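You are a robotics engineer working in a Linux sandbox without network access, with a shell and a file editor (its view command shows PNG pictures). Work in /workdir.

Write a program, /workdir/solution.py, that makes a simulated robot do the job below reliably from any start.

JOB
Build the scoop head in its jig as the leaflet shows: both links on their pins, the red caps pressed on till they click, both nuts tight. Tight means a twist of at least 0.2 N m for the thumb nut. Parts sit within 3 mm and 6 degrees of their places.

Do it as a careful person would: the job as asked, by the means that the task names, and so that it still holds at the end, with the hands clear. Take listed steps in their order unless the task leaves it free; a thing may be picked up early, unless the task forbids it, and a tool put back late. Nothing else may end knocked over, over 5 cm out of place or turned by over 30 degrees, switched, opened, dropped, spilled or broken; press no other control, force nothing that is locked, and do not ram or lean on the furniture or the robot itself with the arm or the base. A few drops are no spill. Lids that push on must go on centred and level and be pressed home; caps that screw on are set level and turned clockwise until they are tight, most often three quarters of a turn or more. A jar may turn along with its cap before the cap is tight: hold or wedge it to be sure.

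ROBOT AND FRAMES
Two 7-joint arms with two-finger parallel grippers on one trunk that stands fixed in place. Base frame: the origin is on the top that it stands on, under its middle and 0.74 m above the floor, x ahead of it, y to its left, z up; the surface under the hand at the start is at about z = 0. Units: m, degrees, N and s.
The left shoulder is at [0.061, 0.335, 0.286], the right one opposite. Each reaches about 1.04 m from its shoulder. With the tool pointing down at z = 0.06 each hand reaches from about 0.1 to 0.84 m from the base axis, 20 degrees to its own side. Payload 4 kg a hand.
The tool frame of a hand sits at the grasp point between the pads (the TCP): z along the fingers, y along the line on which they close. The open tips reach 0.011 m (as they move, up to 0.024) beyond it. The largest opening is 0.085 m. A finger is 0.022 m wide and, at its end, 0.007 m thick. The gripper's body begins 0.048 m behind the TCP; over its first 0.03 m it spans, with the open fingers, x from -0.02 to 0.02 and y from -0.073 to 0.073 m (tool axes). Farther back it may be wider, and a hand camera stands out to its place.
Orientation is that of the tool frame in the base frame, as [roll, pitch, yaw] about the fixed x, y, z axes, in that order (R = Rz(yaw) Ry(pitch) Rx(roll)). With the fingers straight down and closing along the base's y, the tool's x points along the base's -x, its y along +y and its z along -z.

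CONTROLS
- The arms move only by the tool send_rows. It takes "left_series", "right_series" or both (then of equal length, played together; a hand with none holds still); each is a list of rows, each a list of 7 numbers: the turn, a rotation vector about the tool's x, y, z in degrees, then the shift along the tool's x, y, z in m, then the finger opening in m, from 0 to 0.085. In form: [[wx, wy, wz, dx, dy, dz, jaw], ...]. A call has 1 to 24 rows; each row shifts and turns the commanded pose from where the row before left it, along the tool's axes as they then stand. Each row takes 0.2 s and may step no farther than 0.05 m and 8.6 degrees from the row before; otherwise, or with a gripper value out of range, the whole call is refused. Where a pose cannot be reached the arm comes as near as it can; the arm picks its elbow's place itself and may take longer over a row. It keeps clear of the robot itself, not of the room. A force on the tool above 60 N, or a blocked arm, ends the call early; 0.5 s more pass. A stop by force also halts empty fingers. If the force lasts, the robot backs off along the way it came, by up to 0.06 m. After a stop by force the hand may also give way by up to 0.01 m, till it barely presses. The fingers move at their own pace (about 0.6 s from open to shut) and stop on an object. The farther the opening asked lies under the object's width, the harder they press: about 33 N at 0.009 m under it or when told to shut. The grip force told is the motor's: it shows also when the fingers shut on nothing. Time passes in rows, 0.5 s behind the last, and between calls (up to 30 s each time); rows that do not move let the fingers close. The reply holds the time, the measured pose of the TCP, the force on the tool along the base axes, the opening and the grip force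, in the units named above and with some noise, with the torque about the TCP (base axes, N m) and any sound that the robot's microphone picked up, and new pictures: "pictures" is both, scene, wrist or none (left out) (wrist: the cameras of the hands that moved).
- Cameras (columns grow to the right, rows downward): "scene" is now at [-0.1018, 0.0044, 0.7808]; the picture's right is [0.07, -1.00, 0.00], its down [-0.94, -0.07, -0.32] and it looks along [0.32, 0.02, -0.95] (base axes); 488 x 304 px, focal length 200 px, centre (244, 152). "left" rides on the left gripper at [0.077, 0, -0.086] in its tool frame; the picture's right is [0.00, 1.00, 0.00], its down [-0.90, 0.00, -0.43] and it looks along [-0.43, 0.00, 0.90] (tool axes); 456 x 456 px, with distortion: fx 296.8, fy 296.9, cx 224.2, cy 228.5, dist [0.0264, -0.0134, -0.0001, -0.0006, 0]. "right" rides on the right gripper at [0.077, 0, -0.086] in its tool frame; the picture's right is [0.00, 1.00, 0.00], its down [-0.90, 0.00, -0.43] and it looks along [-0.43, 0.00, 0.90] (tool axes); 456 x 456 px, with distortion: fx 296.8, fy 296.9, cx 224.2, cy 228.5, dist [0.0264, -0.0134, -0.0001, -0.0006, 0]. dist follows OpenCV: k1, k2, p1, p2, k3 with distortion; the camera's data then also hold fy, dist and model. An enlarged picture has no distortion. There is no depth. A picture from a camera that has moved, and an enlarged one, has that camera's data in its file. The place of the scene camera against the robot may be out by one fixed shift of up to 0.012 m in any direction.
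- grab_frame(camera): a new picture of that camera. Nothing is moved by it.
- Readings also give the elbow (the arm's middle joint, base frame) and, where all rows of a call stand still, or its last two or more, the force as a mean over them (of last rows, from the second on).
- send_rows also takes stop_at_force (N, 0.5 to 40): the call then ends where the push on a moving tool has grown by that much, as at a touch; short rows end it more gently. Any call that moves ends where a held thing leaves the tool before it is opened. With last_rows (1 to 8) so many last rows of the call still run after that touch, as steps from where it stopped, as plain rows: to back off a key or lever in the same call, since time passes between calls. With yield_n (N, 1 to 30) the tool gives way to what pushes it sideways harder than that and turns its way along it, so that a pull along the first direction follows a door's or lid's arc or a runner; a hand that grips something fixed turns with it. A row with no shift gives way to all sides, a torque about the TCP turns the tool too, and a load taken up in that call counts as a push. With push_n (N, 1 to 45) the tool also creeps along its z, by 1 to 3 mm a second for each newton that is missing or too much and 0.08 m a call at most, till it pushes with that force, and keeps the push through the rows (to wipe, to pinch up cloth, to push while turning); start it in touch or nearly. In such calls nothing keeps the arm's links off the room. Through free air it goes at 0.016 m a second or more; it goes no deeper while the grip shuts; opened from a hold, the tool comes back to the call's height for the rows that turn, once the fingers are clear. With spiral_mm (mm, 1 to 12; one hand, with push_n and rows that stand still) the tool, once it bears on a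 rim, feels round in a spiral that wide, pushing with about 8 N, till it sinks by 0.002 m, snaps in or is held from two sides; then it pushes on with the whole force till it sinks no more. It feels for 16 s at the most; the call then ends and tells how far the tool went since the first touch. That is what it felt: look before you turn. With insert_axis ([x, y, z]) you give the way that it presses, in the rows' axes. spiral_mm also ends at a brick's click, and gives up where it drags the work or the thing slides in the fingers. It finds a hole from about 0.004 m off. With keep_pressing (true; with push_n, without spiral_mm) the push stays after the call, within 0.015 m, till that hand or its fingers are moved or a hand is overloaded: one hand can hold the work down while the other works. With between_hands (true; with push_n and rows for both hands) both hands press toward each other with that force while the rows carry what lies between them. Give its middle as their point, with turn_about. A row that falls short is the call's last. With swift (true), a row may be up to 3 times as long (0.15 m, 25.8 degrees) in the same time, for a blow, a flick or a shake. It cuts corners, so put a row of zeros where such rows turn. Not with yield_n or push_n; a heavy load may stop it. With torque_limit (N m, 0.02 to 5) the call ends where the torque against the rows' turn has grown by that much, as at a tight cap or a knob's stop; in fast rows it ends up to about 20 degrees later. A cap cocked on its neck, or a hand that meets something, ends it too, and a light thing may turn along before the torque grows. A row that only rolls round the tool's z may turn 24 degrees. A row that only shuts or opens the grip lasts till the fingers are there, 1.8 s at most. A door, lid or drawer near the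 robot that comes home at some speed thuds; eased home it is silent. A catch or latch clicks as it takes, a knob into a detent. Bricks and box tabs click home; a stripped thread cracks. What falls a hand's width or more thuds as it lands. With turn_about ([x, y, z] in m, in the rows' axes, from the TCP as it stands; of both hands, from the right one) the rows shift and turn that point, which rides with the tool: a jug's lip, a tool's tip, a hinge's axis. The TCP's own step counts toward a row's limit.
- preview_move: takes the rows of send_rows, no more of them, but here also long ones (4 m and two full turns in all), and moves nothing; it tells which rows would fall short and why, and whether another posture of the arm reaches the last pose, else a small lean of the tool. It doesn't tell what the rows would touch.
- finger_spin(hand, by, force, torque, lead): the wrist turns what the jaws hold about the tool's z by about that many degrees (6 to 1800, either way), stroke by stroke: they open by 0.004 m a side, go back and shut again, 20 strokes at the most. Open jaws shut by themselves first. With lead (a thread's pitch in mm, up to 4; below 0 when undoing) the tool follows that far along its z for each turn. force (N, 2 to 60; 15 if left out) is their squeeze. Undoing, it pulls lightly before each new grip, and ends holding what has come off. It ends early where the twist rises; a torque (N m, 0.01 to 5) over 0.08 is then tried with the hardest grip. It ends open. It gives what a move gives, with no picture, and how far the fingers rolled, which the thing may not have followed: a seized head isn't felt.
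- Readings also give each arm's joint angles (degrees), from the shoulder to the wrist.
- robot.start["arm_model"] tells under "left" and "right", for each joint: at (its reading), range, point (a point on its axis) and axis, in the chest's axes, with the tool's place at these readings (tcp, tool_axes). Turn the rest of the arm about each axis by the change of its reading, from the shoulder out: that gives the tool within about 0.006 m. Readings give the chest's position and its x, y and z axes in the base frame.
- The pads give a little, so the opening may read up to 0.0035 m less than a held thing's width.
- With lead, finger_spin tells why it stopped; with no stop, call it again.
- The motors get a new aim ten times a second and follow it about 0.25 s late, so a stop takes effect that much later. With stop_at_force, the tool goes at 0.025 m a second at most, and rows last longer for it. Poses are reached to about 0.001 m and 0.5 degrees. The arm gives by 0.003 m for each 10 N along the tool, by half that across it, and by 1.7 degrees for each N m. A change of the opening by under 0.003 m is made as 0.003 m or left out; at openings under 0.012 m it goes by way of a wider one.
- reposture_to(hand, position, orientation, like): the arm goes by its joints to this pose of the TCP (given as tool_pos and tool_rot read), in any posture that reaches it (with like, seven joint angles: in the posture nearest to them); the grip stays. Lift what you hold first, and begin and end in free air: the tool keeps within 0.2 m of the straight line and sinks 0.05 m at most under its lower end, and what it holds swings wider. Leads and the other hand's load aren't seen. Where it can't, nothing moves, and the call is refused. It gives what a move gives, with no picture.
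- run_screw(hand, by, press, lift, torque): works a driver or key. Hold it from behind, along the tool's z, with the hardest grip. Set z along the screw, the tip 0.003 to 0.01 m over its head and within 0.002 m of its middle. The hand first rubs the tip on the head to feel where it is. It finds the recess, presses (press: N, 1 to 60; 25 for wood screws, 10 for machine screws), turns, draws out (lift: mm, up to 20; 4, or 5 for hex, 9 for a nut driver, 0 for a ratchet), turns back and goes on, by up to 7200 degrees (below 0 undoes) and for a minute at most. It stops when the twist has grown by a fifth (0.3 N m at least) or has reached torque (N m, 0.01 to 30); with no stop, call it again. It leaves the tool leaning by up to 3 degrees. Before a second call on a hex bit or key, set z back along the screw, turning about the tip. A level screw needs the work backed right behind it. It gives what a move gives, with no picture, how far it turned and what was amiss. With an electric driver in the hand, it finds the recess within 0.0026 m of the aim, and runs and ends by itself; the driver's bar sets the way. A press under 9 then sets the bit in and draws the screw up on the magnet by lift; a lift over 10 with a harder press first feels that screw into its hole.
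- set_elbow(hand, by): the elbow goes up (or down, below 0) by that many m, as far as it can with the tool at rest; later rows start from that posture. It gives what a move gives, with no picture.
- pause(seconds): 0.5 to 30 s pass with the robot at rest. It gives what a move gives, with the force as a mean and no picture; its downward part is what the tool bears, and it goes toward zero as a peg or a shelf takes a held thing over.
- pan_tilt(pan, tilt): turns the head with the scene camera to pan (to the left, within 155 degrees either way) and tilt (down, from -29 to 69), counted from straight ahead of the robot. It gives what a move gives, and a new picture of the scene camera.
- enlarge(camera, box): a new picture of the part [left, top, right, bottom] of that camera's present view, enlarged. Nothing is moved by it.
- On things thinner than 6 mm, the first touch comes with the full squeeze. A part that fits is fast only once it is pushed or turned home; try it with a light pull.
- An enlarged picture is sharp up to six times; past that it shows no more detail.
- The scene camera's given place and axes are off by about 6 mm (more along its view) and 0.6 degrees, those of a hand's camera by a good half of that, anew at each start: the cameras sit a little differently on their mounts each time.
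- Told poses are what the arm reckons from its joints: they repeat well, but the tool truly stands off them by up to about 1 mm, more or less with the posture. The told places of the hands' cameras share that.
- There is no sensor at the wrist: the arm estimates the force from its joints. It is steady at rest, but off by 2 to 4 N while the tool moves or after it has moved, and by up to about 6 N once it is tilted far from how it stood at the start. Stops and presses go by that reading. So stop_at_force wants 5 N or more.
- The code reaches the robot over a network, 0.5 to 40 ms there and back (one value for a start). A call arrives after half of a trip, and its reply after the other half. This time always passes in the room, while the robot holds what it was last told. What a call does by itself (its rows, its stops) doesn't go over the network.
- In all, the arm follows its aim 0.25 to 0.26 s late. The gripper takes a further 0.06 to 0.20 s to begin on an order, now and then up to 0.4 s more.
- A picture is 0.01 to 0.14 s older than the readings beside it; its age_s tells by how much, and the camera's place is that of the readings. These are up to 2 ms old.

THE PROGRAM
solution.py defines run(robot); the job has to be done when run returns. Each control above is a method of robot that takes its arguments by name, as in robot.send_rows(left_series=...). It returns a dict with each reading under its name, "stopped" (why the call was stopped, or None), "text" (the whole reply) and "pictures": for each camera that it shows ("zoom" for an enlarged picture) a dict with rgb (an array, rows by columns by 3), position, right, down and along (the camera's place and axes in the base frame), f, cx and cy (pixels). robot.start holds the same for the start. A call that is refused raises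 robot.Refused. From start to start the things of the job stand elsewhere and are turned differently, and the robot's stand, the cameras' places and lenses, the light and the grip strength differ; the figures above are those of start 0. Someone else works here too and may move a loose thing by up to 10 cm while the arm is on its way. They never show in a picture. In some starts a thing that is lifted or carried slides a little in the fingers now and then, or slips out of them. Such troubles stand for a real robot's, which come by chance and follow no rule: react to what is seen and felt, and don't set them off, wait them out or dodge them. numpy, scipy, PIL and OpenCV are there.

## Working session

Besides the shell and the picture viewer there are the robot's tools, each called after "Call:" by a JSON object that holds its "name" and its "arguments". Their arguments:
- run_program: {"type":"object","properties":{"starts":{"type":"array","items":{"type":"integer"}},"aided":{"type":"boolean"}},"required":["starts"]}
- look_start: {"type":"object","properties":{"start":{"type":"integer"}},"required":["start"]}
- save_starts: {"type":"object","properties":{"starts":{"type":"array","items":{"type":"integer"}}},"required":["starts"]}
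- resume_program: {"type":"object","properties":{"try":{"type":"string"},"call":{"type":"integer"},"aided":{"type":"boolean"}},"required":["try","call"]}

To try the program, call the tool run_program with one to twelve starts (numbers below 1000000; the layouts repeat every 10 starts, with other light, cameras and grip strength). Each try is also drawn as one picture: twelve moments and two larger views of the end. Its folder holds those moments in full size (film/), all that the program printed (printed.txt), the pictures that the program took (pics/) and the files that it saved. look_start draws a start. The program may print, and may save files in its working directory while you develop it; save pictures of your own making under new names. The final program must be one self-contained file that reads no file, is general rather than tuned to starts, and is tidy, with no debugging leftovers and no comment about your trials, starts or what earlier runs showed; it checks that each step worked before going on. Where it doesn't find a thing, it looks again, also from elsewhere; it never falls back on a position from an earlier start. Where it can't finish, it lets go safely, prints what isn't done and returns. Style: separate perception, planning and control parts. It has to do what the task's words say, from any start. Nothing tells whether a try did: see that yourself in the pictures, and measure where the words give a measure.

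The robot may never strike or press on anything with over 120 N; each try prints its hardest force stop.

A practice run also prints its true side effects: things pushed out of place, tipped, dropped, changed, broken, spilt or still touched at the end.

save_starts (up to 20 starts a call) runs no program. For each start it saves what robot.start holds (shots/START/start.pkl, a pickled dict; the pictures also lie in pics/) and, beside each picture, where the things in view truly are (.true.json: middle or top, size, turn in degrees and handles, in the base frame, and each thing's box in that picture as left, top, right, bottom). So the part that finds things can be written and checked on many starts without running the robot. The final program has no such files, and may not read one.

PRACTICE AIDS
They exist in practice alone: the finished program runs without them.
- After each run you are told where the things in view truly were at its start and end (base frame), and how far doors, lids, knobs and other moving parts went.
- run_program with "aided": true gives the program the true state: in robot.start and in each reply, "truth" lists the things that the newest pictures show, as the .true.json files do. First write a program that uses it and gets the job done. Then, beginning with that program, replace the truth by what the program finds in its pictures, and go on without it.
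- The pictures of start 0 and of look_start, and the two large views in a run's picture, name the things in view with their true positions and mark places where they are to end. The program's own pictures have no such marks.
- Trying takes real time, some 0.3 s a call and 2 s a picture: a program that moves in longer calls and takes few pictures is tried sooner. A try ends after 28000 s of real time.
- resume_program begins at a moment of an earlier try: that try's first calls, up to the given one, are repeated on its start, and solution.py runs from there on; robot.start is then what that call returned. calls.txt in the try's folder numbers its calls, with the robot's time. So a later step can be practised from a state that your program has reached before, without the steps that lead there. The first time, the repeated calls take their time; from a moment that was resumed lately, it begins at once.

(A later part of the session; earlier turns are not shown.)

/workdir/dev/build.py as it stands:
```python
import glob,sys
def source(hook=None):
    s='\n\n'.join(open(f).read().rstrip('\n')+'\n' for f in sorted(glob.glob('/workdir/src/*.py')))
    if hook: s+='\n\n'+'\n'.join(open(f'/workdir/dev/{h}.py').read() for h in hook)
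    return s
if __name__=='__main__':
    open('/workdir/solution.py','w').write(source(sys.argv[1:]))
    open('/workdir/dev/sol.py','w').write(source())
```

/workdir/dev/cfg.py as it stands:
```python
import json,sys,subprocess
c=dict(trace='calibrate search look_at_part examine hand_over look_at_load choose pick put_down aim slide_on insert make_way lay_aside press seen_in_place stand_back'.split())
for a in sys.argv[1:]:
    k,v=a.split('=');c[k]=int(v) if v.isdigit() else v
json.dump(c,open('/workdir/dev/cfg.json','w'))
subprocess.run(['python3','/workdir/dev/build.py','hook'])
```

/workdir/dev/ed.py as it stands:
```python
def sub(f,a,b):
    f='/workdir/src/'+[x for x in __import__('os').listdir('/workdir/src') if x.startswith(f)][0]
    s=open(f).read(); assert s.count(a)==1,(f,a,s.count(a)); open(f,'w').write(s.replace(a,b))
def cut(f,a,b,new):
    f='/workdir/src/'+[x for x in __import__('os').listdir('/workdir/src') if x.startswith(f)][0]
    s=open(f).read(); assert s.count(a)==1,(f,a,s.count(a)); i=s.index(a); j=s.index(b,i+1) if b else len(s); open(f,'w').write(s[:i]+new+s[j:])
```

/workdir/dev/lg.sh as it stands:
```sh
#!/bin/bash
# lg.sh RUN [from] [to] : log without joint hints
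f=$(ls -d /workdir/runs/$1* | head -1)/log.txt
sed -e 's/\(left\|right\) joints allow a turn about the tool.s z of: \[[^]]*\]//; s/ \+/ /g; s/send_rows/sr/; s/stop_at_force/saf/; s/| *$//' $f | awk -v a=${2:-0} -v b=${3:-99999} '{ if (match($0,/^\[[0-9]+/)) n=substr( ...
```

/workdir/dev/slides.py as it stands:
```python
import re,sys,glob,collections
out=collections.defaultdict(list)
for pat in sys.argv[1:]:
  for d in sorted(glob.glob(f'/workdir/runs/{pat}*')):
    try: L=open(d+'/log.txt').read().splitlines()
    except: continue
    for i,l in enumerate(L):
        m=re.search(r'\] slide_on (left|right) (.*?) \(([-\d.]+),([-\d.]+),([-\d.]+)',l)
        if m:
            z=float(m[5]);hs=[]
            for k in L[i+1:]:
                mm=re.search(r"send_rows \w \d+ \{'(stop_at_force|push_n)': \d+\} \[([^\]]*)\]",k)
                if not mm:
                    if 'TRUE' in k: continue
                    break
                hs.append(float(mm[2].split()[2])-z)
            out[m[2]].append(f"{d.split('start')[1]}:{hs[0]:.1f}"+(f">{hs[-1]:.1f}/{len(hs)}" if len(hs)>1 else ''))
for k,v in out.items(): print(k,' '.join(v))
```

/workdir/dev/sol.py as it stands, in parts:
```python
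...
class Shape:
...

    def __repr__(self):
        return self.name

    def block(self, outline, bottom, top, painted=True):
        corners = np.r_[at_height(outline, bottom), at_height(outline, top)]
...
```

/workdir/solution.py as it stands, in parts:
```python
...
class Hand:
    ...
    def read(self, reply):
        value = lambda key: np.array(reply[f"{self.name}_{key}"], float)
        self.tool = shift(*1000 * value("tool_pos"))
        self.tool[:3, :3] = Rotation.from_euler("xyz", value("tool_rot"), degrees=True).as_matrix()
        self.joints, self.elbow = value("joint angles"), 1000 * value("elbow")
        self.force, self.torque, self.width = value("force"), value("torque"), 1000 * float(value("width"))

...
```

```bash
cd /workdir; cat src/10_geometry.py src/40_kinematics.py; python3 dev/build.py; cat > dev/unused.py <<'EOF'
import ast,re,collections
src=open('/workdir/solution.py').read(); t=ast.parse(src)
words=collections.Counter(re.findall(r'[A-Za-z_]\w*',re.sub(r'"""[\s\S]*?"""|#.*','',src)))
names=set()
for n in ast.walk(t):
    if isinstance(n,(ast.FunctionDef,ast.ClassDef)): names.add(n.name)
    if isinstance(n,ast.Name) and isinstance(n.ctx,ast.Store): names.add(n.id)
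    if isinstance(n,ast.Attribute) and isinstance(n.ctx,ast.Store): names.add(n.attr)
    if isinstance(n,ast.alias): names.add(n.asname or n.name)
    if isinstance(n,ast.arg): names.add(n.arg)
print([n for n in names if words[n]<2])
for f in ast.walk(t):
    if isinstance(f,ast.FunctionDef):
        st={n.id for n in ast.walk(f) if isinstance(n,ast.Name) and isinstance(n.ctx,ast.Store)}|{a.arg for a in f.args.args}
        ld={n.id for n in ast.walk(f) if isinstance(n,ast.Name) and isinstance(n.ctx,ast.Load)}
        u=st-ld-{'_','self'}
        if u: print(f.name,u)
EOF
python3 dev/unused.py
```

```text
"""Builds the scoop head in its jig.

Lengths are in millimetres and angles in degrees; a pose is a 4 x 4 matrix.
The file has five parts: geometry, the models of things, perception, planning
and control. The job itself, in the leaflet's order, comes last.
"""
import copy
import itertools
import math
import re
from contextlib import suppress
from dataclasses import dataclass, replace
from functools import cached_property, lru_cache

import cv2
import numpy as np
from scipy.linalg import block_diag
from scipy.optimize import least_squares
from scipy.spatial import ConvexHull, cKDTree
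from scipy.spatial.transform import Rotation


# =============================================================================
# Geometry
# =============================================================================

def shift(x=0.0, y=0.0, z=0.0):
    pose = np.eye(4)
    pose[:3, 3] = x, y, z
    return pose


def turn(axis, degrees):
    """A turn about the x (0), y (1) or z (2) axis."""
    c, s = math.cos(math.radians(degrees)), math.sin(math.radians(degrees))
    i, j = (axis + 1) % 3, (axis + 2) % 3
    pose = np.eye(4)
    pose[i, i], pose[i, j], pose[j, i], pose[j, j] = c, -s, s, c
    return pose


def flat(x=0.0, y=0.0, z=0.0, yaw=0.0):
    return shift(x, y, z) @ turn(2, yaw)


def inv(pose):
    back = np.eye(4)
    back[:3, :3] = pose[:3, :3].T
    back[:3, 3] = -pose[:3, :3].T @ pose[:3, 3]
    return back


def carry(pose, points):
    return np.asarray(points, float) @ pose[:3, :3].T + pose[:3, 3]


def from_step(step):
    """The pose of a six-vector: a shift, then a rotation vector in degrees."""
    pose = shift(*step[:3])
    pose[:3, :3] = cv2.Rodrigues(np.radians(np.asarray(step[3:], float)))[0]
    return pose


def to_step(pose):
    return np.r_[pose[:3, 3], Rotation.from_matrix(pose[:3, :3]).as_rotvec(degrees=True)]


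def yaw_of(pose):
    return math.degrees(math.atan2(pose[1, 0], pose[0, 0]))


def lean_of(pose):
    """How far the pose's z axis is from pointing up."""
    return math.degrees(math.acos(np.clip(pose[2, 2], -1, 1)))


def apart(a, b):
    """The level distance between two poses."""
    return float(np.hypot(*(a[:2, 3] - b[:2, 3])))


def angle_between(a, b):
    return math.degrees(math.acos(np.clip(((a[:3, :3] * b[:3, :3]).sum() - 1) / 2, -1, 1)))


def much_alike(a, b):
    return math.dist(a[:3, 3], b[:3, 3]) < 9 and angle_between(a, b) < 12


def raised(pose, by):
    return shift(z=by) @ pose


def wrap(degrees):
    return (degrees + 180.0) % 360.0 - 180.0


def rectangle(x0, x1, y0, y1):
    return np.array([(x0, y0), (x1, y0), (x1, y1), (x0, y1)], float)


def circle(x, y, radius, count=16):
    angles = np.arange(count) * 2 * np.pi / count
    return np.c_[x + radius * np.cos(angles), y + radius * np.sin(angles)]


def at_height(outline, z):
    return np.c_[outline, np.full(len(outline), float(z))]


class Solids:
    """A union of prisms, each a list of planes with outward normals: its walls, then its two ends."""

    def __init__(self, pieces=()):
        self.pieces = list(pieces)

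    @staticmethod
    def prism(outline, bottom, top):
        outline = np.asarray(outline, float)
        sides = np.roll(outline, -1, 0) - outline
        normals = np.c_[sides[:, 1], -sides[:, 0]] / np.hypot(*sides.T)[:, None]
        normals *= np.sign(normals[0] @ (outline[0] - outline.mean(0)))
        walls = np.c_[at_height(normals, 0), -(normals * outline).sum(1)]
        return Solids([np.r_[walls, [(0, 0, 1, -top), (0, 0, -1, bottom)]]])

    def __add__(self, other):
        return Solids(self.pieces + other.pieces)

    def moved(self, pose):
        back = inv(pose)
        return Solids(piece @ back for piece in self.pieces)

    def grown(self, by):
        return Solids(piece - (0, 0, 0, by) for piece in self.pieces)

    @cached_property
    def _stack(self):
        starts = np.cumsum([0] + [len(piece) for piece in self.pieces[:-1]])
        return np.concatenate(self.pieces).astype(np.float32), starts

    def _heights(self, points):
        planes = self._stack[0]
        return planes[:, :3] @ np.asarray(points, np.float32).T + planes[:, 3:]

    def gaps(self, points):
        """About the distance from each piece (rows) to each point; below 0 inside."""
        starts = self._stack[1]
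        ends = starts + [len(piece) - 2 for piece in self.pieces]
        both = np.maximum.reduceat(self._heights(points), np.c_[starts, ends].ravel())
        walls, lids = both[::2], both[1::2]
        return np.where((walls > 0) & (lids > 0), np.hypot(walls, lids), np.maximum(walls, lids))

    def distance(self, points):
        return self.gaps(points).min(0) if self.pieces else np.full(len(points), np.inf)

    def hide(self, eye, points):
        """Which points a piece hides from the eye."""
        if not self.pieces or not len(points):
            return np.zeros(len(points), bool)
        start = self._heights(points)
        slope = self._heights([eye]) - start
        cross = -start / np.where(slope == 0, 1e-9, slope)
        enter = np.maximum.reduceat(np.where(slope < 0, cross, 0), self._stack[1])
        leave = np.minimum.reduceat(np.where(slope >= 0, cross, 1), self._stack[1])
        return (np.maximum(enter, 0) < np.minimum(leave, 1)).any(0)


def beads(start, end, radius, count=None):
    """Balls (x, y, z, radius) strung along a line."""
    count = count or int(math.dist(start, end) / radius) + 2
    return np.c_[np.linspace(start, end, count), np.full(count, float(radius))]


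def carry_balls(pose, balls):
    return np.c_[carry(pose, balls[:, :3]), balls[:, 3]]


def ball_gap(these, those):
    """The least distance between two sets of balls."""
    a, b = these[:, :3], those[:, :3]
    squares = (a * a).sum(1)[:, None] + (b * b).sum(1) - 2 * a @ b.T
    return float((np.sqrt(np.maximum(squares, 0)) - these[:, 3:] - those[:, 3]).min())


def balls_hide(balls, eye, points):
    """Which points a ball hides from the eye."""
    if not len(balls) or not len(points):
        return np.zeros(len(points), bool)
    rays, centres = points - eye, balls[:, :3] - eye
    lengths = np.linalg.norm(rays, axis=1)[:, None]
    along = rays @ centres.T / lengths
    nearest = np.clip(along, 0, lengths)
    squares = (centres ** 2).sum(1) - 2 * along * nearest + nearest ** 2
    return (squares < balls[:, 3] ** 2).any(1)
# =============================================================================
# Planning
# =============================================================================

DOWN = turn(0, 180)     # the tool pointing down, its camera toward +x


class ArmModel:
    """An arm's joints and outline, good to about a centimetre."""

    def __init__(self, name, shoulder):
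        self.name, self.shoulder = name, np.asarray(shoulder, float)
        self.sign = 1 if name == "right" else -1
        foot = self.shoulder * (1, 1, 0)
        self.column = np.r_[beads(foot, foot + (0, 0, 200), 47, 8), beads(foot - (30, 0, 0), foot - (30, 0, -80), 36),
                            [(*self.shoulder, 70)]]

    def frames(self, joints):
        """The elbow's place and the tool's pose."""
        q, s = joints, self.sign
        elbow = shift(*self.shoulder) @ turn(2, s * q[0]) @ turn(1, q[1]) @ shift(z=UPPER_ARM)
        wrist = elbow @ turn(2, -s * q[2]) @ turn(1, q[3]) @ shift(z=FOREARM)
        tool = wrist @ turn(2, -s * q[4]) @ turn(1, q[5]) @ turn(2, 180 - s * q[6]) @ shift(z=WRIST_TO_TCP)
        return elbow[:3, 3], tool

    def posture(self, tool):
        """The joint angles, with the elbow on top, that give this pose; None beyond the arm's length."""
        x, y, z = tool[:3, 3] - WRIST_TO_TCP * tool[:3, 2] - self.shoulder
        span = math.sqrt(x * x + y * y + z * z)
        if not 130 < span < UPPER_ARM + FOREARM:
            return None
        azimuth = math.degrees(math.atan2(y, x))
        lift = math.acos((UPPER_ARM ** 2 + span ** 2 - FOREARM ** 2) / (2 * UPPER_ARM * span))
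        upper = math.degrees(math.atan2(math.hypot(x, y), z) - lift)
        bend = math.degrees(math.acos((span ** 2 - UPPER_ARM ** 2 - FOREARM ** 2) / (2 * UPPER_ARM * FOREARM)))
        w = turn(1, -upper - bend) @ turn(2, -azimuth) @ tool @ turn(2, 180)
        wrist = np.degrees([math.atan2(w[1, 2], w[0, 2]), math.acos(np.clip(w[2, 2], -1, 1)),
                            math.atan2(w[2, 1], -w[2, 0])])
        s = self.sign
        return np.array([s * azimuth, upper, 0.0, bend, -s * wrist[0], wrist[1], -s * wrist[2]])

    def slack(self, tool):
        """By how many degrees the joint nearest its end could still turn."""
        q = self.posture(tool)
        if q is None:
            return -180.0
        return float(min(170 - abs(q[0]), q[1] + 25, q[3] - 14, 145 - q[3] + 3, 170 - abs(q[4]),
                         q[5] - 8, 117 - q[5], 178 - abs(q[6])))

    def limb_balls(self, tool, elbow=None):
        """The upper arm and the forearm."""
        if elbow is None:
            elbow = self.frames(self.posture(tool))[0]
        wrist = tool[:3, 3] - WRIST_TO_TCP * tool[:3, 2]
        return np.r_[beads(self.shoulder, elbow, 56, 9)[1:], [(*elbow, 68)], beads(elbow, wrist, 52, 7)]

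    def body(self, tool, hand, elbow=None):
        """The limbs and the hand, given as balls in the tool frame."""
        return np.r_[self.limb_balls(tool, elbow), carry_balls(tool, hand)]

    def to_polar(self, tool):
        """The wrist's bearing and radius, the TCP's height, the tool's lean (two values) and spin."""
        x, y, _ = tool[:3, 3] - WRIST_TO_TCP * tool[:3, 2] - self.shoulder
        bearing = math.degrees(math.atan2(y, x))
        local = turn(2, -bearing) @ tool @ DOWN
        axis = np.array([-local[1, 2], local[0, 2]])
        lean = axis / max(np.hypot(*axis), 1e-9) * lean_of(local)
        spin = yaw_of(from_step([0, 0, 0, *-lean, 0]) @ local)
        return np.array([bearing, math.hypot(x, y), tool[2, 3], *lean, spin])

    def from_polar(self, polar):
        bearing, radius, height, *lean, spin = polar
        tool = (shift(*self.shoulder) @ turn(2, bearing) @ shift(radius) @ from_step([0, 0, 0, *lean, 0])
                @ turn(2, spin) @ DOWN @ shift(z=WRIST_TO_TCP))
        tool[2, 3] = height
        return tool


def hand_balls(opening):
    return np.r_[finger_balls(opening), PALM]


def bulk(hand):
    """A coarser and wider outline of a hand."""
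    return np.r_[hand[::7], PALM] + (0, 0, 0, 8)
['__add__', '__repr__']
let_go {'step'}
push_forward {'step'}
snap_on {'step'}
```

```bash
cd /workdir; cat > dev/_e.py <<'EOF'
from ed import *
sub('20','''    def __repr__(self):
        return self.name

''','')
EOF
cd dev; python3 _e.py; cd ..; python3 dev/build.py; cd dev; timeout 500 python3 dry.py same 0 > o.txt 2>&1; tail -12 o.txt | cut -c1-200; cd ..; python3 dev/cfg.py; cat dev/cfg.json
```

```text
0 0 0 OK  sim 365 cpu 6 staged 0.0 narrow 0 ho 0   
1 1 0 OK  sim 447 cpu 18 staged 3.0 narrow 0 ho 0   
2 2 0 OK  sim 428 cpu 18 staged 2.0 narrow 0 ho 0   
4 4 0 OK  sim 398 cpu 17 staged 2.0 narrow 0 ho 0   
3 3 0 OK  sim 438 cpu 26 staged 3.0 narrow 0 ho 0   
6 6 0 OK  sim 409 cpu 14 staged 1.0 narrow 0 ho 0   
5 5 0 OK  sim 507 cpu 27 staged 5.0 narrow 0 ho 0   
8 8 0 OK  sim 402 cpu 16 staged 2.5 narrow 0 ho 0   
7 7 0 OK  sim 470 cpu 27 staged 3.0 narrow 0 ho 0   
9 9 0 OK  sim 436 cpu 14 staged 2.0 narrow 0 ho 0   
10 of 10
{"trace": ["calibrate", "search", "look_at_part", "examine", "hand_over", "look_at_load", "choose", "pick", "put_down", "aim", "slide_on", "insert", "make_way", "lay_aside", "press", "seen_in_place", "stand_back"]}
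```

Call:
{"name": "run_program", "arguments": {"starts": [60,61,62,63,64,65,66,67,68,69]}}

```text
start 60: the program ran to its end; ended at 1269 s after 640 calls; force stops 0; side effects: none; picture: runs/031_start60/film.png
truly, at the start (base frame, m): scoop jaw middle [0.278, 0.311, 0.029], turned -98.0 degrees; scoop jaw middle [0.003, -0.108, 0.029], turned -117.0 degrees; link middle [0.212, -0.262, 0.019], turned -94.0 degrees; slider middle [0.367, 0.056, 0.009], turned -160.0 degrees; cover plate middle [0.258, -0.123, 0.004], turned -117.0 degrees; pin cap middle [0.336, 0.17, 0.007], turned -156.0 degrees; thumb nut middle [0.393, 0.396, 0.009], turned -18.0 degrees; pin cap middle [0.236, -0.092, 0.015], turned 13.0 degrees; thumb nut middle [0.413, -0.381, 0.009], turned -111.0 degrees; scoop leaflet middle [0.559, 0.092, 0.133], turned -94.0 degrees; parts board middle [0.269, -0.265, 0.009], turned -94.0 degrees; insulating tape middle [0.622, 0.545, 0.01], turned -90.0 degrees; parts board middle [0.181, 0.483, 0.009], turned -70.0 degrees
truly, at the end (base frame, m): scoop jaw middle [0.203, 0.033, 0.051], turned 0.0 degrees; link middle [0.203, 0.087, 0.066], turned -110.0 degrees; scoop jaw middle [0.25, 0.033, 0.051], turned -1.0 degrees; link middle [0.251, 0.087, 0.066], turned -70.0 degrees; slider middle [0.227, 0.171, 0.061], turned 0.0 degrees; cover plate middle [0.226, 0.142, 0.075], turned 0.0 degrees; pin cap middle [0.263, 0.053, 0.078], turned -155.0 degrees; thumb nut middle [0.227, 0.2, 0.088], turned 47.0 degrees; thumb nut middle [0.227, 0.15, 0.088], turned -81.0 degrees; scoop leaflet middle [0.559, 0.092, 0.133], turned -94.0 degrees; parts board middle [0.18, 0.484, 0.009], turned -71.0 degrees; safety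 goggles middle [0.592, -0.365, 0.037], turned -105.0 degrees; parts board middle [0.269, -0.265, 0.009], turned -94.0 degrees
back bush: the right arm fell short on its way
right link: the link slipped out
front nut: the nut slipped out
The scoop head is built.
calls 640 real 1792 sim 1268.7

start 61: the program ran to its end; ended at 1239 s after 697 calls; force stops 0; side effects: none; picture: runs/031_start61/film.png
truly, at the start (base frame, m): scoop jaw middle [0.166, 0.031, 0.029], turned -156.0 degrees; link middle [0.278, 0.171, 0.019], turned -93.0 degrees; scoop jaw middle [0.372, -0.411, 0.029], turned -93.0 degrees; bush middle [0.337, -0.637, 0.018], turned -8.0 degrees; link middle [0.215, -0.586, 0.019], turned -91.0 degrees; slider middle [0.343, 0.007, 0.009], turned -2.0 degrees; cover plate middle [0.187, -0.446, 0.004], turned -65.0 degrees; thumb nut middle [0.291, 0.048, 0.009], turned 79.0 degrees; pin cap middle [0.139, -0.594, 0.007], turned 149.0 degrees; thumb nut middle [0.131, -0.522, 0.009], turned -133.0 degrees; parts board middle [0.272, -0.587, 0.009], turned -91.0 degrees; scoop leaflet middle [0.554, -0.211, 0.133], turned -93.0 degrees; insulating tape middle [0.622, 0.245, 0.01], turned -90.0 degrees; parts board middle [0.335, 0.168, 0.009], turned -93.0 degrees
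truly, at the end (base frame, m): scoop jaw middle [0.204, -0.267, 0.051], turned 1.0 degrees; link middle [0.202, -0.214, 0.066], turned -109.0 degrees; scoop jaw middle [0.25, -0.267, 0.051], turned 0.0 degrees; slider middle [0.227, -0.13, 0.061], turned 0.0 degrees; cover plate middle [0.227, -0.159, 0.075], turned 0.0 degrees; thumb nut middle [0.227, -0.15, 0.088], turned 35.0 degrees; thumb nut middle [0.227, -0.1, 0.088], turned 24.0 degrees; parts board middle [0.335, 0.168, 0.009], turned -93.0 degrees; scoop leaflet middle [0.554, -0.211, 0.133], turned -93.0 degrees; parts board middle [0.272, -0.587, 0.009], turned -91.0 degrees
left link: the link slipped out
left cap: the cap does not lie as it did
The scoop head is built.
calls 697 real 1780 sim 1239.4

start 62: the program ran to its end; ended at 1309 s after 676 calls; force stops 0; side effects: none; picture: runs/031_start62/film.png
truly, at the start (base frame, m): scoop jaw middle [0.369, 0.064, 0.029], turned -102.0 degrees; link middle [0.45, 0.474, 0.019], turned -113.0 degrees; scoop jaw middle [0.278, -0.036, 0.029], turned -78.0 degrees; slider middle [0.201, 0.324, 0.009], turned -14.0 degrees; cover plate middle [0.11, -0.079, 0.004], turned -166.0 degrees; pin cap middle [0.483, 0.167, 0.007], turned -125.0 degrees; thumb nut middle [0.466, 0.231, 0.009], turned -167.0 degrees; thumb nut middle [0.269, -0.209, 0.009], turned 109.0 degrees; parts board middle [0.502, 0.452, 0.009], turned -113.0 degrees; scoop leaflet middle [0.514, -0.047, 0.133], turned -131.0 degrees
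truly, at the end (base frame, m): scoop jaw middle [0.169, 0.09, 0.051], turned -42.0 degrees; link middle [0.205, 0.13, 0.066], turned 27.0 degrees; scoop jaw middle [0.202, 0.058, 0.051], turned -42.0 degrees; slider middle [0.281, 0.173, 0.061], turned -46.0 degrees; cover plate middle [0.26, 0.152, 0.075], turned -45.0 degrees; thumb nut middle [0.267, 0.158, 0.088], turned -83.0 degrees; thumb nut middle [0.302, 0.193, 0.088], turned -31.0 degrees; scoop leaflet middle [0.514, -0.047, 0.133], turned -131.0 degrees; parts board middle [-0.138, -0.096, 0.009], turned -138.0 degrees; parts board middle [0.502, 0.452, 0.009], turned -113.0 degrees
right link: the jig is not where it was
right cap: the cap does not lie as it did
The scoop head is built.
calls 676 real 1791 sim 1309.2

start 63: the program ran to its end; ended at 1133 s after 621 calls; force stops 0; side effects: none; picture: runs/031_start63/film.png
truly, at the start (base frame, m): scoop jaw middle [0.269, -0.201, 0.029], turned 71.0 degrees; link middle [0.069, -0.224, 0.019], turned 4.0 degrees; scoop jaw middle [0.571, -0.206, 0.029], turned 73.0 degrees; bush middle [0.913, -0.175, 0.01], turned 119.0 degrees; link middle [0.8, -0.159, 0.019], turned 3.0 degrees; slider middle [0.053, 0.182, 0.009], turned -110.0 degrees; cover plate middle [0.554, 0.072, 0.004], turned -82.0 degrees; thumb nut middle [0.147, -0.186, 0.013], turned -91.0 degrees; pin cap middle [0.749, 0.018, 0.007], turned -41.0 degrees; thumb nut middle [0.662, 0.051, 0.009], turned 161.0 degrees; scoop leaflet middle [0.436, 0.238, 0.133], turned -1.0 degrees
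truly, at the end (base frame, m): scoop jaw middle [0.467, -0.095, 0.051], turned 92.0 degrees; link middle [0.412, -0.049, 0.066], turned 21.0 degrees; scoop jaw middle [0.466, -0.048, 0.051], turned 93.0 degrees; bush middle [0.35, -0.073, 0.061], turned -164.0 degrees; link middle [0.413, -0.096, 0.066], turned 161.0 degrees; slider middle [0.329, -0.073, 0.061], turned 90.0 degrees; cover plate middle [0.359, -0.073, 0.075], turned 90.0 degrees; pin cap middle [0.445, -0.036, 0.078], turned -58.0 degrees; thumb nut middle [0.35, -0.073, 0.088], turned 108.0 degrees; pin cap middle [0.447, -0.108, 0.078], turned -103.0 degrees; thumb nut middle [0.3, -0.073, 0.088], turned -63.0 degrees; scoop leaflet middle [0.436, 0.238, 0.133], turned -1.0 degrees; parts board middle [0.066, -0.167, 0.009], turned 4.0 degrees
front nut: the nut is not where it seemed to be
The scoop head is built.
calls 621 real 1676 sim 1132.9

start 64: the program ran to its end; ended at 971 s after 491 calls; force stops 0; side effects: none; picture: runs/031_start64/film.png
truly, at the start (base frame, m): scoop jaw middle [0.112, 0.07, 0.029], turned -9.0 degrees; bush middle [0.36, 0.099, 0.01], turned -44.0 degrees; link middle [0.186, 0.291, 0.019], turned -85.0 degrees; scoop jaw middle [0.246, -0.319, 0.029], turned 84.0 degrees; bush middle [0.221, -0.268, 0.01], turned 46.0 degrees; slider middle [0.201, 0.168, 0.009], turned -100.0 degrees; cover plate middle [0.351, -0.182, 0.004], turned 10.0 degrees; pin cap middle [0.305, 0.088, 0.007], turned -5.0 degrees; thumb nut middle [0.312, 0.267, 0.017], turned 102.0 degrees; insulating tape middle [0.622, 0.345, 0.01], turned -90.0 degrees; scoop leaflet middle [0.526, 0.019, 0.133], turned -82.0 degrees; parts board middle [0.243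, 0.297, 0.009], turned -85.0 degrees
truly, at the end (base frame, m): scoop jaw middle [0.205, -0.167, 0.051], turned 1.0 degrees; bush middle [0.227, -0.05, 0.061], turned -73.0 degrees; link middle [0.252, -0.113, 0.066], turned 110.0 degrees; scoop jaw middle [0.251, -0.167, 0.051], turned 1.0 degrees; link middle [0.204, -0.114, 0.066], turned -110.0 degrees; slider middle [0.227, -0.03, 0.061], turned 1.0 degrees; cover plate middle [0.227, -0.059, 0.075], turned 0.0 degrees; pin cap middle [0.264, -0.146, 0.078], turned -20.0 degrees; thumb nut middle [0.227, -0.05, 0.088], turned -160.0 degrees; thumb nut middle [0.227, 0.0, 0.088], turned -50.0 degrees; scoop leaflet middle [0.526, 0.019, 0.133], turned -82.0 degrees; parts board middle [0.243, 0.297, 0.009], turned -85.0 degrees; parts board middle [0.228, -0.515, 0.009], turned -89.0 degrees; safety goggles middle [0.592, -0.565, 0.037], turned -105.0 degrees
The scoop head is built.
calls 491 real 1446 sim 970.9

start 65: the program ran to its end; ended at 1331 s after 711 calls; force stops 0; side effects: none; picture: runs/031_start65/film.png
truly, at the start (base frame, m): scoop jaw middle [0.126, 0.122, 0.029], turned -114.0 degrees; link middle [0.309, 0.21, 0.019], turned -110.0 degrees; scoop jaw middle [0.067, -0.501, 0.029], turned -55.0 degrees; link middle [0.215, -0.624, 0.019], turned -84.0 degrees; slider middle [0.324, 0.009, 0.009], turned -36.0 degrees; cover plate middle [0.257, -0.409, 0.004], turned -107.0 degrees; thumb nut middle [0.391, 0.142, 0.017], turned 73.0 degrees; pin cap middle [0.35, -0.335, 0.007], turned -122.0 degrees; thumb nut middle [0.28, -0.615, 0.017], turned -169.0 degrees; scoop leaflet middle [0.528, -0.14, 0.133], turned -98.0 degrees; parts board middle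 [0.362, 0.19, 0.009], turned -110.0 degrees; parts board middle [0.272, -0.617, 0.009], turned -84.0 degrees; safety goggles middle [0.592, -0.665, 0.037], turned -105.0 degrees
truly, at the end (base frame, m): scoop jaw middle [0.205, -0.267, 0.051], turned 2.0 degrees; link middle [0.251, -0.213, 0.066], turned -69.0 degrees; scoop jaw middle [0.251, -0.267, 0.051], turned 1.0 degrees; link middle [0.203, -0.214, 0.066], turned 70.0 degrees; slider middle [0.227, -0.13, 0.061], turned 0.0 degrees; cover plate middle [0.227, -0.16, 0.075], turned 0.0 degrees; thumb nut middle [0.227, -0.1, 0.088], turned 46.0 degrees; thumb nut middle [0.227, -0.15, 0.088], turned 150.0 degrees; scoop leaflet middle [0.528, -0.14, 0.133], turned -98.0 degrees; parts board middle [0.362, 0.19, 0.009], turned -110.0 degrees; roller middle [0.338, 0.685, 0.021], turned -90.0 degrees; roller middle [0.292, 0.685, 0.021], turned -90.0 degrees; roller middle [0.384, 0.685, 0.021], turned -90.0 degrees; roller cradle middle [0.315, 0.685, 0.012], turned -90.0 degrees; insulating tape middle [0.622, 0.245, 0.01], turned -90.0 degrees; tape measure middle [0.68, 0.58, 0.033], turned -65.0 degrees
front bush: the bush does not lie as it did
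back bush: the bush is not where it seemed to be
cover: the cover slipped out
The scoop head is built.
calls 711 real 1840 sim 1330.7

start 66: the program ran to its end; ended at 2106 s after 1478 calls; force stops 0; side effects: none; picture: runs/031_start66/film.png
truly, at the start (base frame, m): scoop jaw middle [0.193, -0.293, 0.029], turned -15.0 degrees; link middle [0.09, 0.097, 0.019], turned -42.0 degrees; scoop jaw middle [0.337, -0.377, 0.029], turned 138.0 degrees; bush middle [0.439, -0.309, 0.01], turned -180.0 degrees; link middle [0.52, -0.532, 0.019], turned -75.0 degrees; slider middle [0.096, -0.098, 0.009], turned -3.0 degrees; cover plate middle [0.481, -0.352, 0.004], turned -41.0 degrees; thumb nut middle [0.174, 0.031, 0.009], turned -98.0 degrees; pin cap middle [0.665, -0.251, 0.007], turned -30.0 degrees; thumb nut middle [0.503, -0.342, 0.017], turned 32.0 degrees; scoop leaflet middle [0.553, -0.012, 0.133], turned -34.0 degrees; parts board middle [0.575, -0.517, 0.009], turned -75.0 degrees
truly, at the end (base frame, m): scoop jaw middle [0.332, -0.257, 0.051], turned 44.0 degrees; link middle [0.294, -0.22, 0.066], turned -66.0 degrees; scoop jaw middle [0.366, -0.223, 0.051], turned 46.0 degrees; bush middle [0.169, -0.064, 0.006], turned -135.0 degrees; link middle [0.329, -0.185, 0.066], turned -25.0 degrees; slider middle [0.253, -0.143, 0.061], turned 45.0 degrees; cover plate middle [0.273, -0.164, 0.075], turned 45.0 degrees; thumb nut middle [0.267, -0.158, 0.088], turned -157.0 degrees; pin cap middle [0.308, -0.251, 0.078], turned 31.0 degrees; thumb nut middle [0.231, -0.122, 0.087], turned -135.0 degrees; parts board middle [0.128, 0.139, 0.009], turned -42.0 degrees; insulating tape middle [0.267, 0.401, 0.01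], turned -45.0 degrees; scoop leaflet middle [0.553, -0.012, 0.133], turned -34.0 degrees
slider: the slider slipped out
slider: the slider slipped out
slider: the slider did not go on
slider: the slider did not go on
slider: the slider did not go on
slider: the slider slipped out
left cap: the fingers met something at the cap
left cap: the fingers met something at the cap
left cap: the fingers met something at the cap
left cap: the fingers met something at the cap
cover: the cover slipped out
cover: the cover did not go on
cover: the cover slipped out
cover: the jig is not where it was
The scoop head is built.
calls 1478 real 3105 sim 2106.3

start 67: the program ran to its end; ended at 1404 s after 693 calls; force stops 0; side effects: none; picture: runs/031_start67/film.png
truly, at the start (base frame, m): scoop jaw middle [0.332, 0.041, 0.029], turned -120.0 degrees; bush middle [0.412, 0.033, 0.01], turned 109.0 degrees; link middle [0.197, 0.209, 0.019], turned -76.0 degrees; scoop jaw middle [0.093, -0.572, 0.029], turned 12.0 degrees; slider middle [0.149, 0.033, 0.009], turned -60.0 degrees; cover plate middle [0.367, -0.319, 0.004], turned -175.0 degrees; thumb nut middle [0.062, 0.182, 0.009], turned -118.0 degrees; pin cap middle [0.458, -0.492, 0.007], turned -134.0 degrees; thumb nut middle [0.301, -0.74, 0.009], turned -120.0 degrees; scoop leaflet middle [0.539, -0.148, 0.133], turned -90.0 degrees; parts board middle [0.247, -0.58, 0.009], turned -90.0 degrees; safety goggles middle [0.592, -0.665, 0.037], turned -105.0 degrees
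truly, at the end (base frame, m): scoop jaw middle [0.204, -0.267, 0.051], turned 1.0 degrees; bush middle [0.227, -0.15, 0.061], turned -162.0 degrees; link middle [0.252, -0.213, 0.066], turned -70.0 degrees; scoop jaw middle [0.251, -0.267, 0.051], turned 1.0 degrees; link middle [0.204, -0.213, 0.066], turned 69.0 degrees; slider middle [0.228, -0.129, 0.061], turned 0.0 degrees; cover plate middle [0.227, -0.159, 0.075], turned 0.0 degrees; pin cap middle [0.191, -0.247, 0.078], turned -102.0 degrees; thumb nut middle [0.227, -0.1, 0.088], turned 60.0 degrees; thumb nut middle [0.227, -0.15, 0.088], turned -40.0 degrees; parts board middle [0.253, 0.223, 0.009], turned -76.0 degrees; scoop leaflet middle [0.539, -0.148, 0.133], turned -90.0 degrees; insulating tape middle [0.622, 0.245, 0.01], turned -90.0 degrees; roller middle [0.338, 0.685, 0.021], turned -90.0 degrees; roller middle [0.384, 0.685, 0.021], turned -90.0 degrees; roller middle [0.292, 0.685, 0.021], turned -90.0 degrees
left jaw: the left jaw slipped out
left cap: the cap does not lie as it did
back nut: the nut is not where it seemed to be
The scoop head is built.
calls 693 real 1941 sim 1403.8

start 68: the program ran to its end; ended at 1273 s after 492 calls; force stops 0; side effects: none; picture: runs/031_start68/film.png
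truly, at the start (base frame, m): scoop jaw middle [0.04, -0.129, 0.029], turned 23.0 degrees; link middle [0.275, 0.292, 0.019], turned -62.0 degrees; scoop jaw middle [0.191, -0.275, 0.029], turned -100.0 degrees; bush middle [0.336, -0.301, 0.01], turned -4.0 degrees; slider middle [0.338, 0.115, 0.009], turned 80.0 degrees; cover plate middle [0.22, -0.358, 0.004], turned -87.0 degrees; thumb nut middle [0.13, 0.16, 0.009], turned -119.0 degrees; pin cap middle [0.325, -0.369, 0.007], turned -42.0 degrees; thumb nut middle [0.407, -0.204, 0.009], turned -8.0 degrees; scoop leaflet middle [0.549, -0.17, 0.133], turned -90.0 degrees; safety goggles middle [0.592, -0.565, 0.037], turned -105.0 degrees; insulating tape middle [0.622, 0.345, 0.01], turned -90.0 degrees; parts board middle [0.325, 0.319, 0.009], turned -62.0 degrees
truly, at the end (base frame, m): scoop jaw middle [0.203, -0.167, 0.051], turned 0.0 degrees; scoop jaw middle [0.25, -0.167, 0.051], turned -1.0 degrees; link middle [0.203, -0.113, 0.066], turned 70.0 degrees; slider middle [0.227, -0.03, 0.061], turned 0.0 degrees; cover plate middle [0.227, -0.059, 0.075], turned 0.0 degrees; thumb nut middle [0.227, 0.0, 0.088], turned 141.0 degrees; thumb nut middle [0.227, -0.05, 0.088], turned 4.0 degrees; parts board middle [0.325, 0.319, 0.009], turned -62.0 degrees; insulating tape middle [0.622, 0.345, 0.01], turned -90.0 degrees; scoop leaflet middle [0.549, -0.17, 0.133], turned -90.0 degrees
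left jaw: the left jaw does not lie as it did
The scoop head is built.
calls 492 real 1770 sim 1273.2

start 69: the program ran to its end; ended at 2059 s after 1512 calls; force stops 0; side effects: none; picture: runs/031_start69/film.png
truly, at the start (base frame, m): scoop jaw middle [0.37, 0.183, 0.029], turned 21.0 degrees; scoop jaw middle [0.112, 0.115, 0.029], turned -170.0 degrees; link middle [0.176, -0.302, 0.019], turned -86.0 degrees; slider middle [0.436, 0.428, 0.009], turned -35.0 degrees; cover plate middle [0.33, -0.065, 0.004], turned -82.0 degrees; pin cap middle [0.325, 0.335, 0.007], turned 81.0 degrees; thumb nut middle [0.226, 0.35, 0.009], turned -146.0 degrees; pin cap middle [0.435, -0.212, 0.007], turned -172.0 degrees; thumb nut middle [0.309, -0.346, 0.017], turned -69.0 degrees; scoop leaflet middle [0.565, 0.1, 0.133], turned -84.0 degrees; insulating tape middle [0.622, 0.545, 0.01], turned -90.0 degrees; parts board middle [0.234, 0.502, 0.009], turned -79.0 degrees
truly, at the end (base frame, m): scoop jaw middle [0.206, 0.032, 0.051], turned 3.0 degrees; link middle [0.205, 0.085, 0.066], turned -111.0 degrees; scoop jaw middle [0.252, 0.033, 0.051], turned 2.0 degrees; link middle [0.25, 0.086, 0.066], turned -66.0 degrees; slider middle [0.227, 0.179, 0.061], turned 2.0 degrees; cover plate middle [0.227, 0.142, 0.075], turned 0.0 degrees; pin cap middle [0.192, 0.053, 0.078], turned 80.0 degrees; thumb nut middle [0.227, 0.15, 0.088], turned -10.0 degrees; pin cap middle [0.264, 0.054, 0.078], turned -142.0 degrees; thumb nut middle [0.227, 0.2, 0.088], turned -39.0 degrees; parts board middle [0.234, 0.502, 0.009], turned -79.0 degrees; scoop leaflet middle [0.565, 0.1, 0.133], turned -84.0 degrees
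left link: the left link did not go on
left link: the left link did not go on
left link: the left link did not go on
left link: the left link did not go on
left link: the left link did not go on
left link: the left link did not go on
left link: the link does not lie as it did
left link: the left link did not go on
back nut: the nut is not where it seemed to be
back nut: the nut is not where it seemed to be
back nut: the nut is not where it seemed to be
The scoop head is built.
calls 1512 real 3133 sim 2059.3
```

```bash
cd /workdir; W=200 dev/lg.sh 031_start69 | grep 'STEP\|!!\|heard' | head -60; python3 dev/slides.py 031 | tail -40
```

```text
[16 18s t=0] === STEP left jaw
[62 121s t=68] === STEP right jaw
[92 171s t=101] === STEP front bush
[140 275s t=172] === STEP back bush
[197 394s t=246] === STEP slider
[241 480s t=297] === STEP left link
[366 715s t=420] !! Trouble the left link did not go on
[377 733s t=437] === STEP left link
[475 905s t=526] !! Trouble the left link did not go on
[486 927s t=542] === STEP left link
[586 1126s t=634] !! Trouble the left link did not go on
[601 1164s t=658] === STEP left link
[701 1350s t=753] !! Trouble the left link did not go on
[714 1375s t=773] === STEP left link
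[815 1555s t=865] !! Trouble the left link did not go on
[828 1583s t=886] === STEP left link
[929 1708s t=985] !! Trouble the left link did not go on
[945 1731s t=1013] === STEP left link
[954 1740s t=1023] !! Trouble the link does not lie as it did
[956 1741s t=1026] === STEP left link
[1059 1863s t=1118] !! Trouble the left link did not go on
[1071 1892s t=1137] === STEP left link
[1154 2041s t=1219] === STEP right link
[1233 2182s t=1310] === STEP left cap
[1258 2233s t=1340] . sr r 4 {'saf': 12} [264.4 54.8 97.6] [-179.9 0.1 -75.1] w 13.5 F [-1.5 -2.8 13.2] | heard: snap
[1264 2241s t=1345] === STEP right cap
[1289 2276s t=1372] . sr r 4 {'saf': 12} [192.5 52.9 99.3] [179.9 -0.1 -75.2] w 14.0 F [-0.9 -2.4 7.2] | heard: snap
[1295 2283s t=1378] === STEP cover
[1323 2321s t=1410] === STEP front nut
[1377 2656s t=1658] === STEP back nut
[1391 2682s t=1682] !! Trouble the nut is not where it seemed to be
[1391 2682s t=1682] === STEP back nut
[1436 2774s t=1764] !! Trouble the nut is not where it seemed to be
[1436 2774s t=1764] === STEP back nut
[1457 2819s t=1802] !! Trouble the nut is not where it seemed to be
[1459 2821s t=1804] === STEP back nut
left jaw 60:1.3 61:54.6>-1.3/3 62:0.0 63:0.4 64:0.3 65:6.9>3.6/4 66:1.2 67:1.1 68:1.8 69:0.0
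right jaw 60:-0.3 61:0.5 62:-0.1 63:48.5>-0.5/3 64:-0.4 65:0.3 66:48.2>0.6/4 67:-0.5 68:-0.2 69:0.3
front bush 60:0.2 61:-0.2 62:0.5 63:-0.1 64:-0.4 65:0.1 66:0.5 67:0.0 68:-0.1 69:-0.2
back bush 60:-0.3 61:-0.6 62:-0.2 63:-0.1 64:-0.2 65:0.4 66:40.3>-3.4/16 67:44.4>0.0/3 68:-0.1 69:-0.2
slider 60:20.4>1.2/12 61:0.5 62:19.2>0.2/5 63:0.5 64:0.6 65:-0.7 66:20.2>20.3/20 66:22.5>22.5/20 66:19.7>19.6/20 66:19.7>19.6/20 66:19.6>19.2/20 66:19.6>19.4/20 66:20.1>20.1/20 66:19.1>19.2/20 66:19.3>17.8/20 66:20.0>19.4/20 66:19.7>19.7/20 66:19.7>18.2/20 66:19.2>3.1/11 66:0.3 67:19.3>0.4/3 68:19.0>0.7/4 69:19.4>0.3/12
left link 60:0.7 61:1.1 62:0.7 63:0.5 64:8.4>0.8/3 65:0.5 66:0.8 67:1.6 68:0.9 69:8.3>8.0/20 69:7.9>7.4/20 69:8.4>7.9/20 69:8.5>8.3/20 69:9.0>8.6/20 69:9.0>8.8/20 69:8.1>7.9/20 69:7.7>7.5/20 69:8.2>7.9/20 69:8.0>8.3/20 69:8.0>8.0/20 69:7.7>8.0/20 69:8.9>8.9/20 69:9.1>8.8/20 69:8.8>8.7/20 69:9.3>9.1/20 69:9.2>9.2/20 69:9.7>9.1/20 69:8.0>7.9/20 69:7.7>8.0/20 69:8.2>8.0/20 69:8.5>8.5/20 69:8.7>0.5/17
right link 60:0.7 61:0.5 62:1.5 63:0.8 64:0.8 65:1.0 66:1.1 67:0.7 68:1.4 69:8.5>0.4/15
left cap 60:1.1>-0.1/2 61:0.4>-0.7/2 62:1.6>0.6/2 63:9.2>-0.1/21 64:0.5>-0.5/2 65:1.2>0.2/2 66:2.7>1.3/3 67:1.3>0.2/2 68:0.0>-1.1/2 69:0.1>-1.1/2
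right cap 60:1.1>0.0/2 61:1.0>0.1/2 62:2.4>1.2/2 63:1.4>0.4/2 64:0.6>-0.3/2 65:1.4>0.2/3 66:0.3>-0.9/2 67:0.1>-1.0/2 68:-0.2 69:0.9>0.0/2
cover 60:-0.7 61:-0.6 62:-1.3 63:-1.0 64:-0.8 65:-0.5 66:24.0>24.1/20 66:23.7>23.7/20 66:23.6>23.9/20 66:-0.8 67:-0.9 68:-0.4 69:-1.2
front nut 60:0.1 61:0.5 62:0.9 63:1.1 64:0.3 65:1.4 66:12.1>1.1/3 67:1.3 68:-1.0 69:0.2
back nut 60:1.1 61:0.4 62:0.0 63:0.2 64:0.9 65:0.9 66:0.9 67:1.1 68:11.7>-0.5/5 69:-0.5
```

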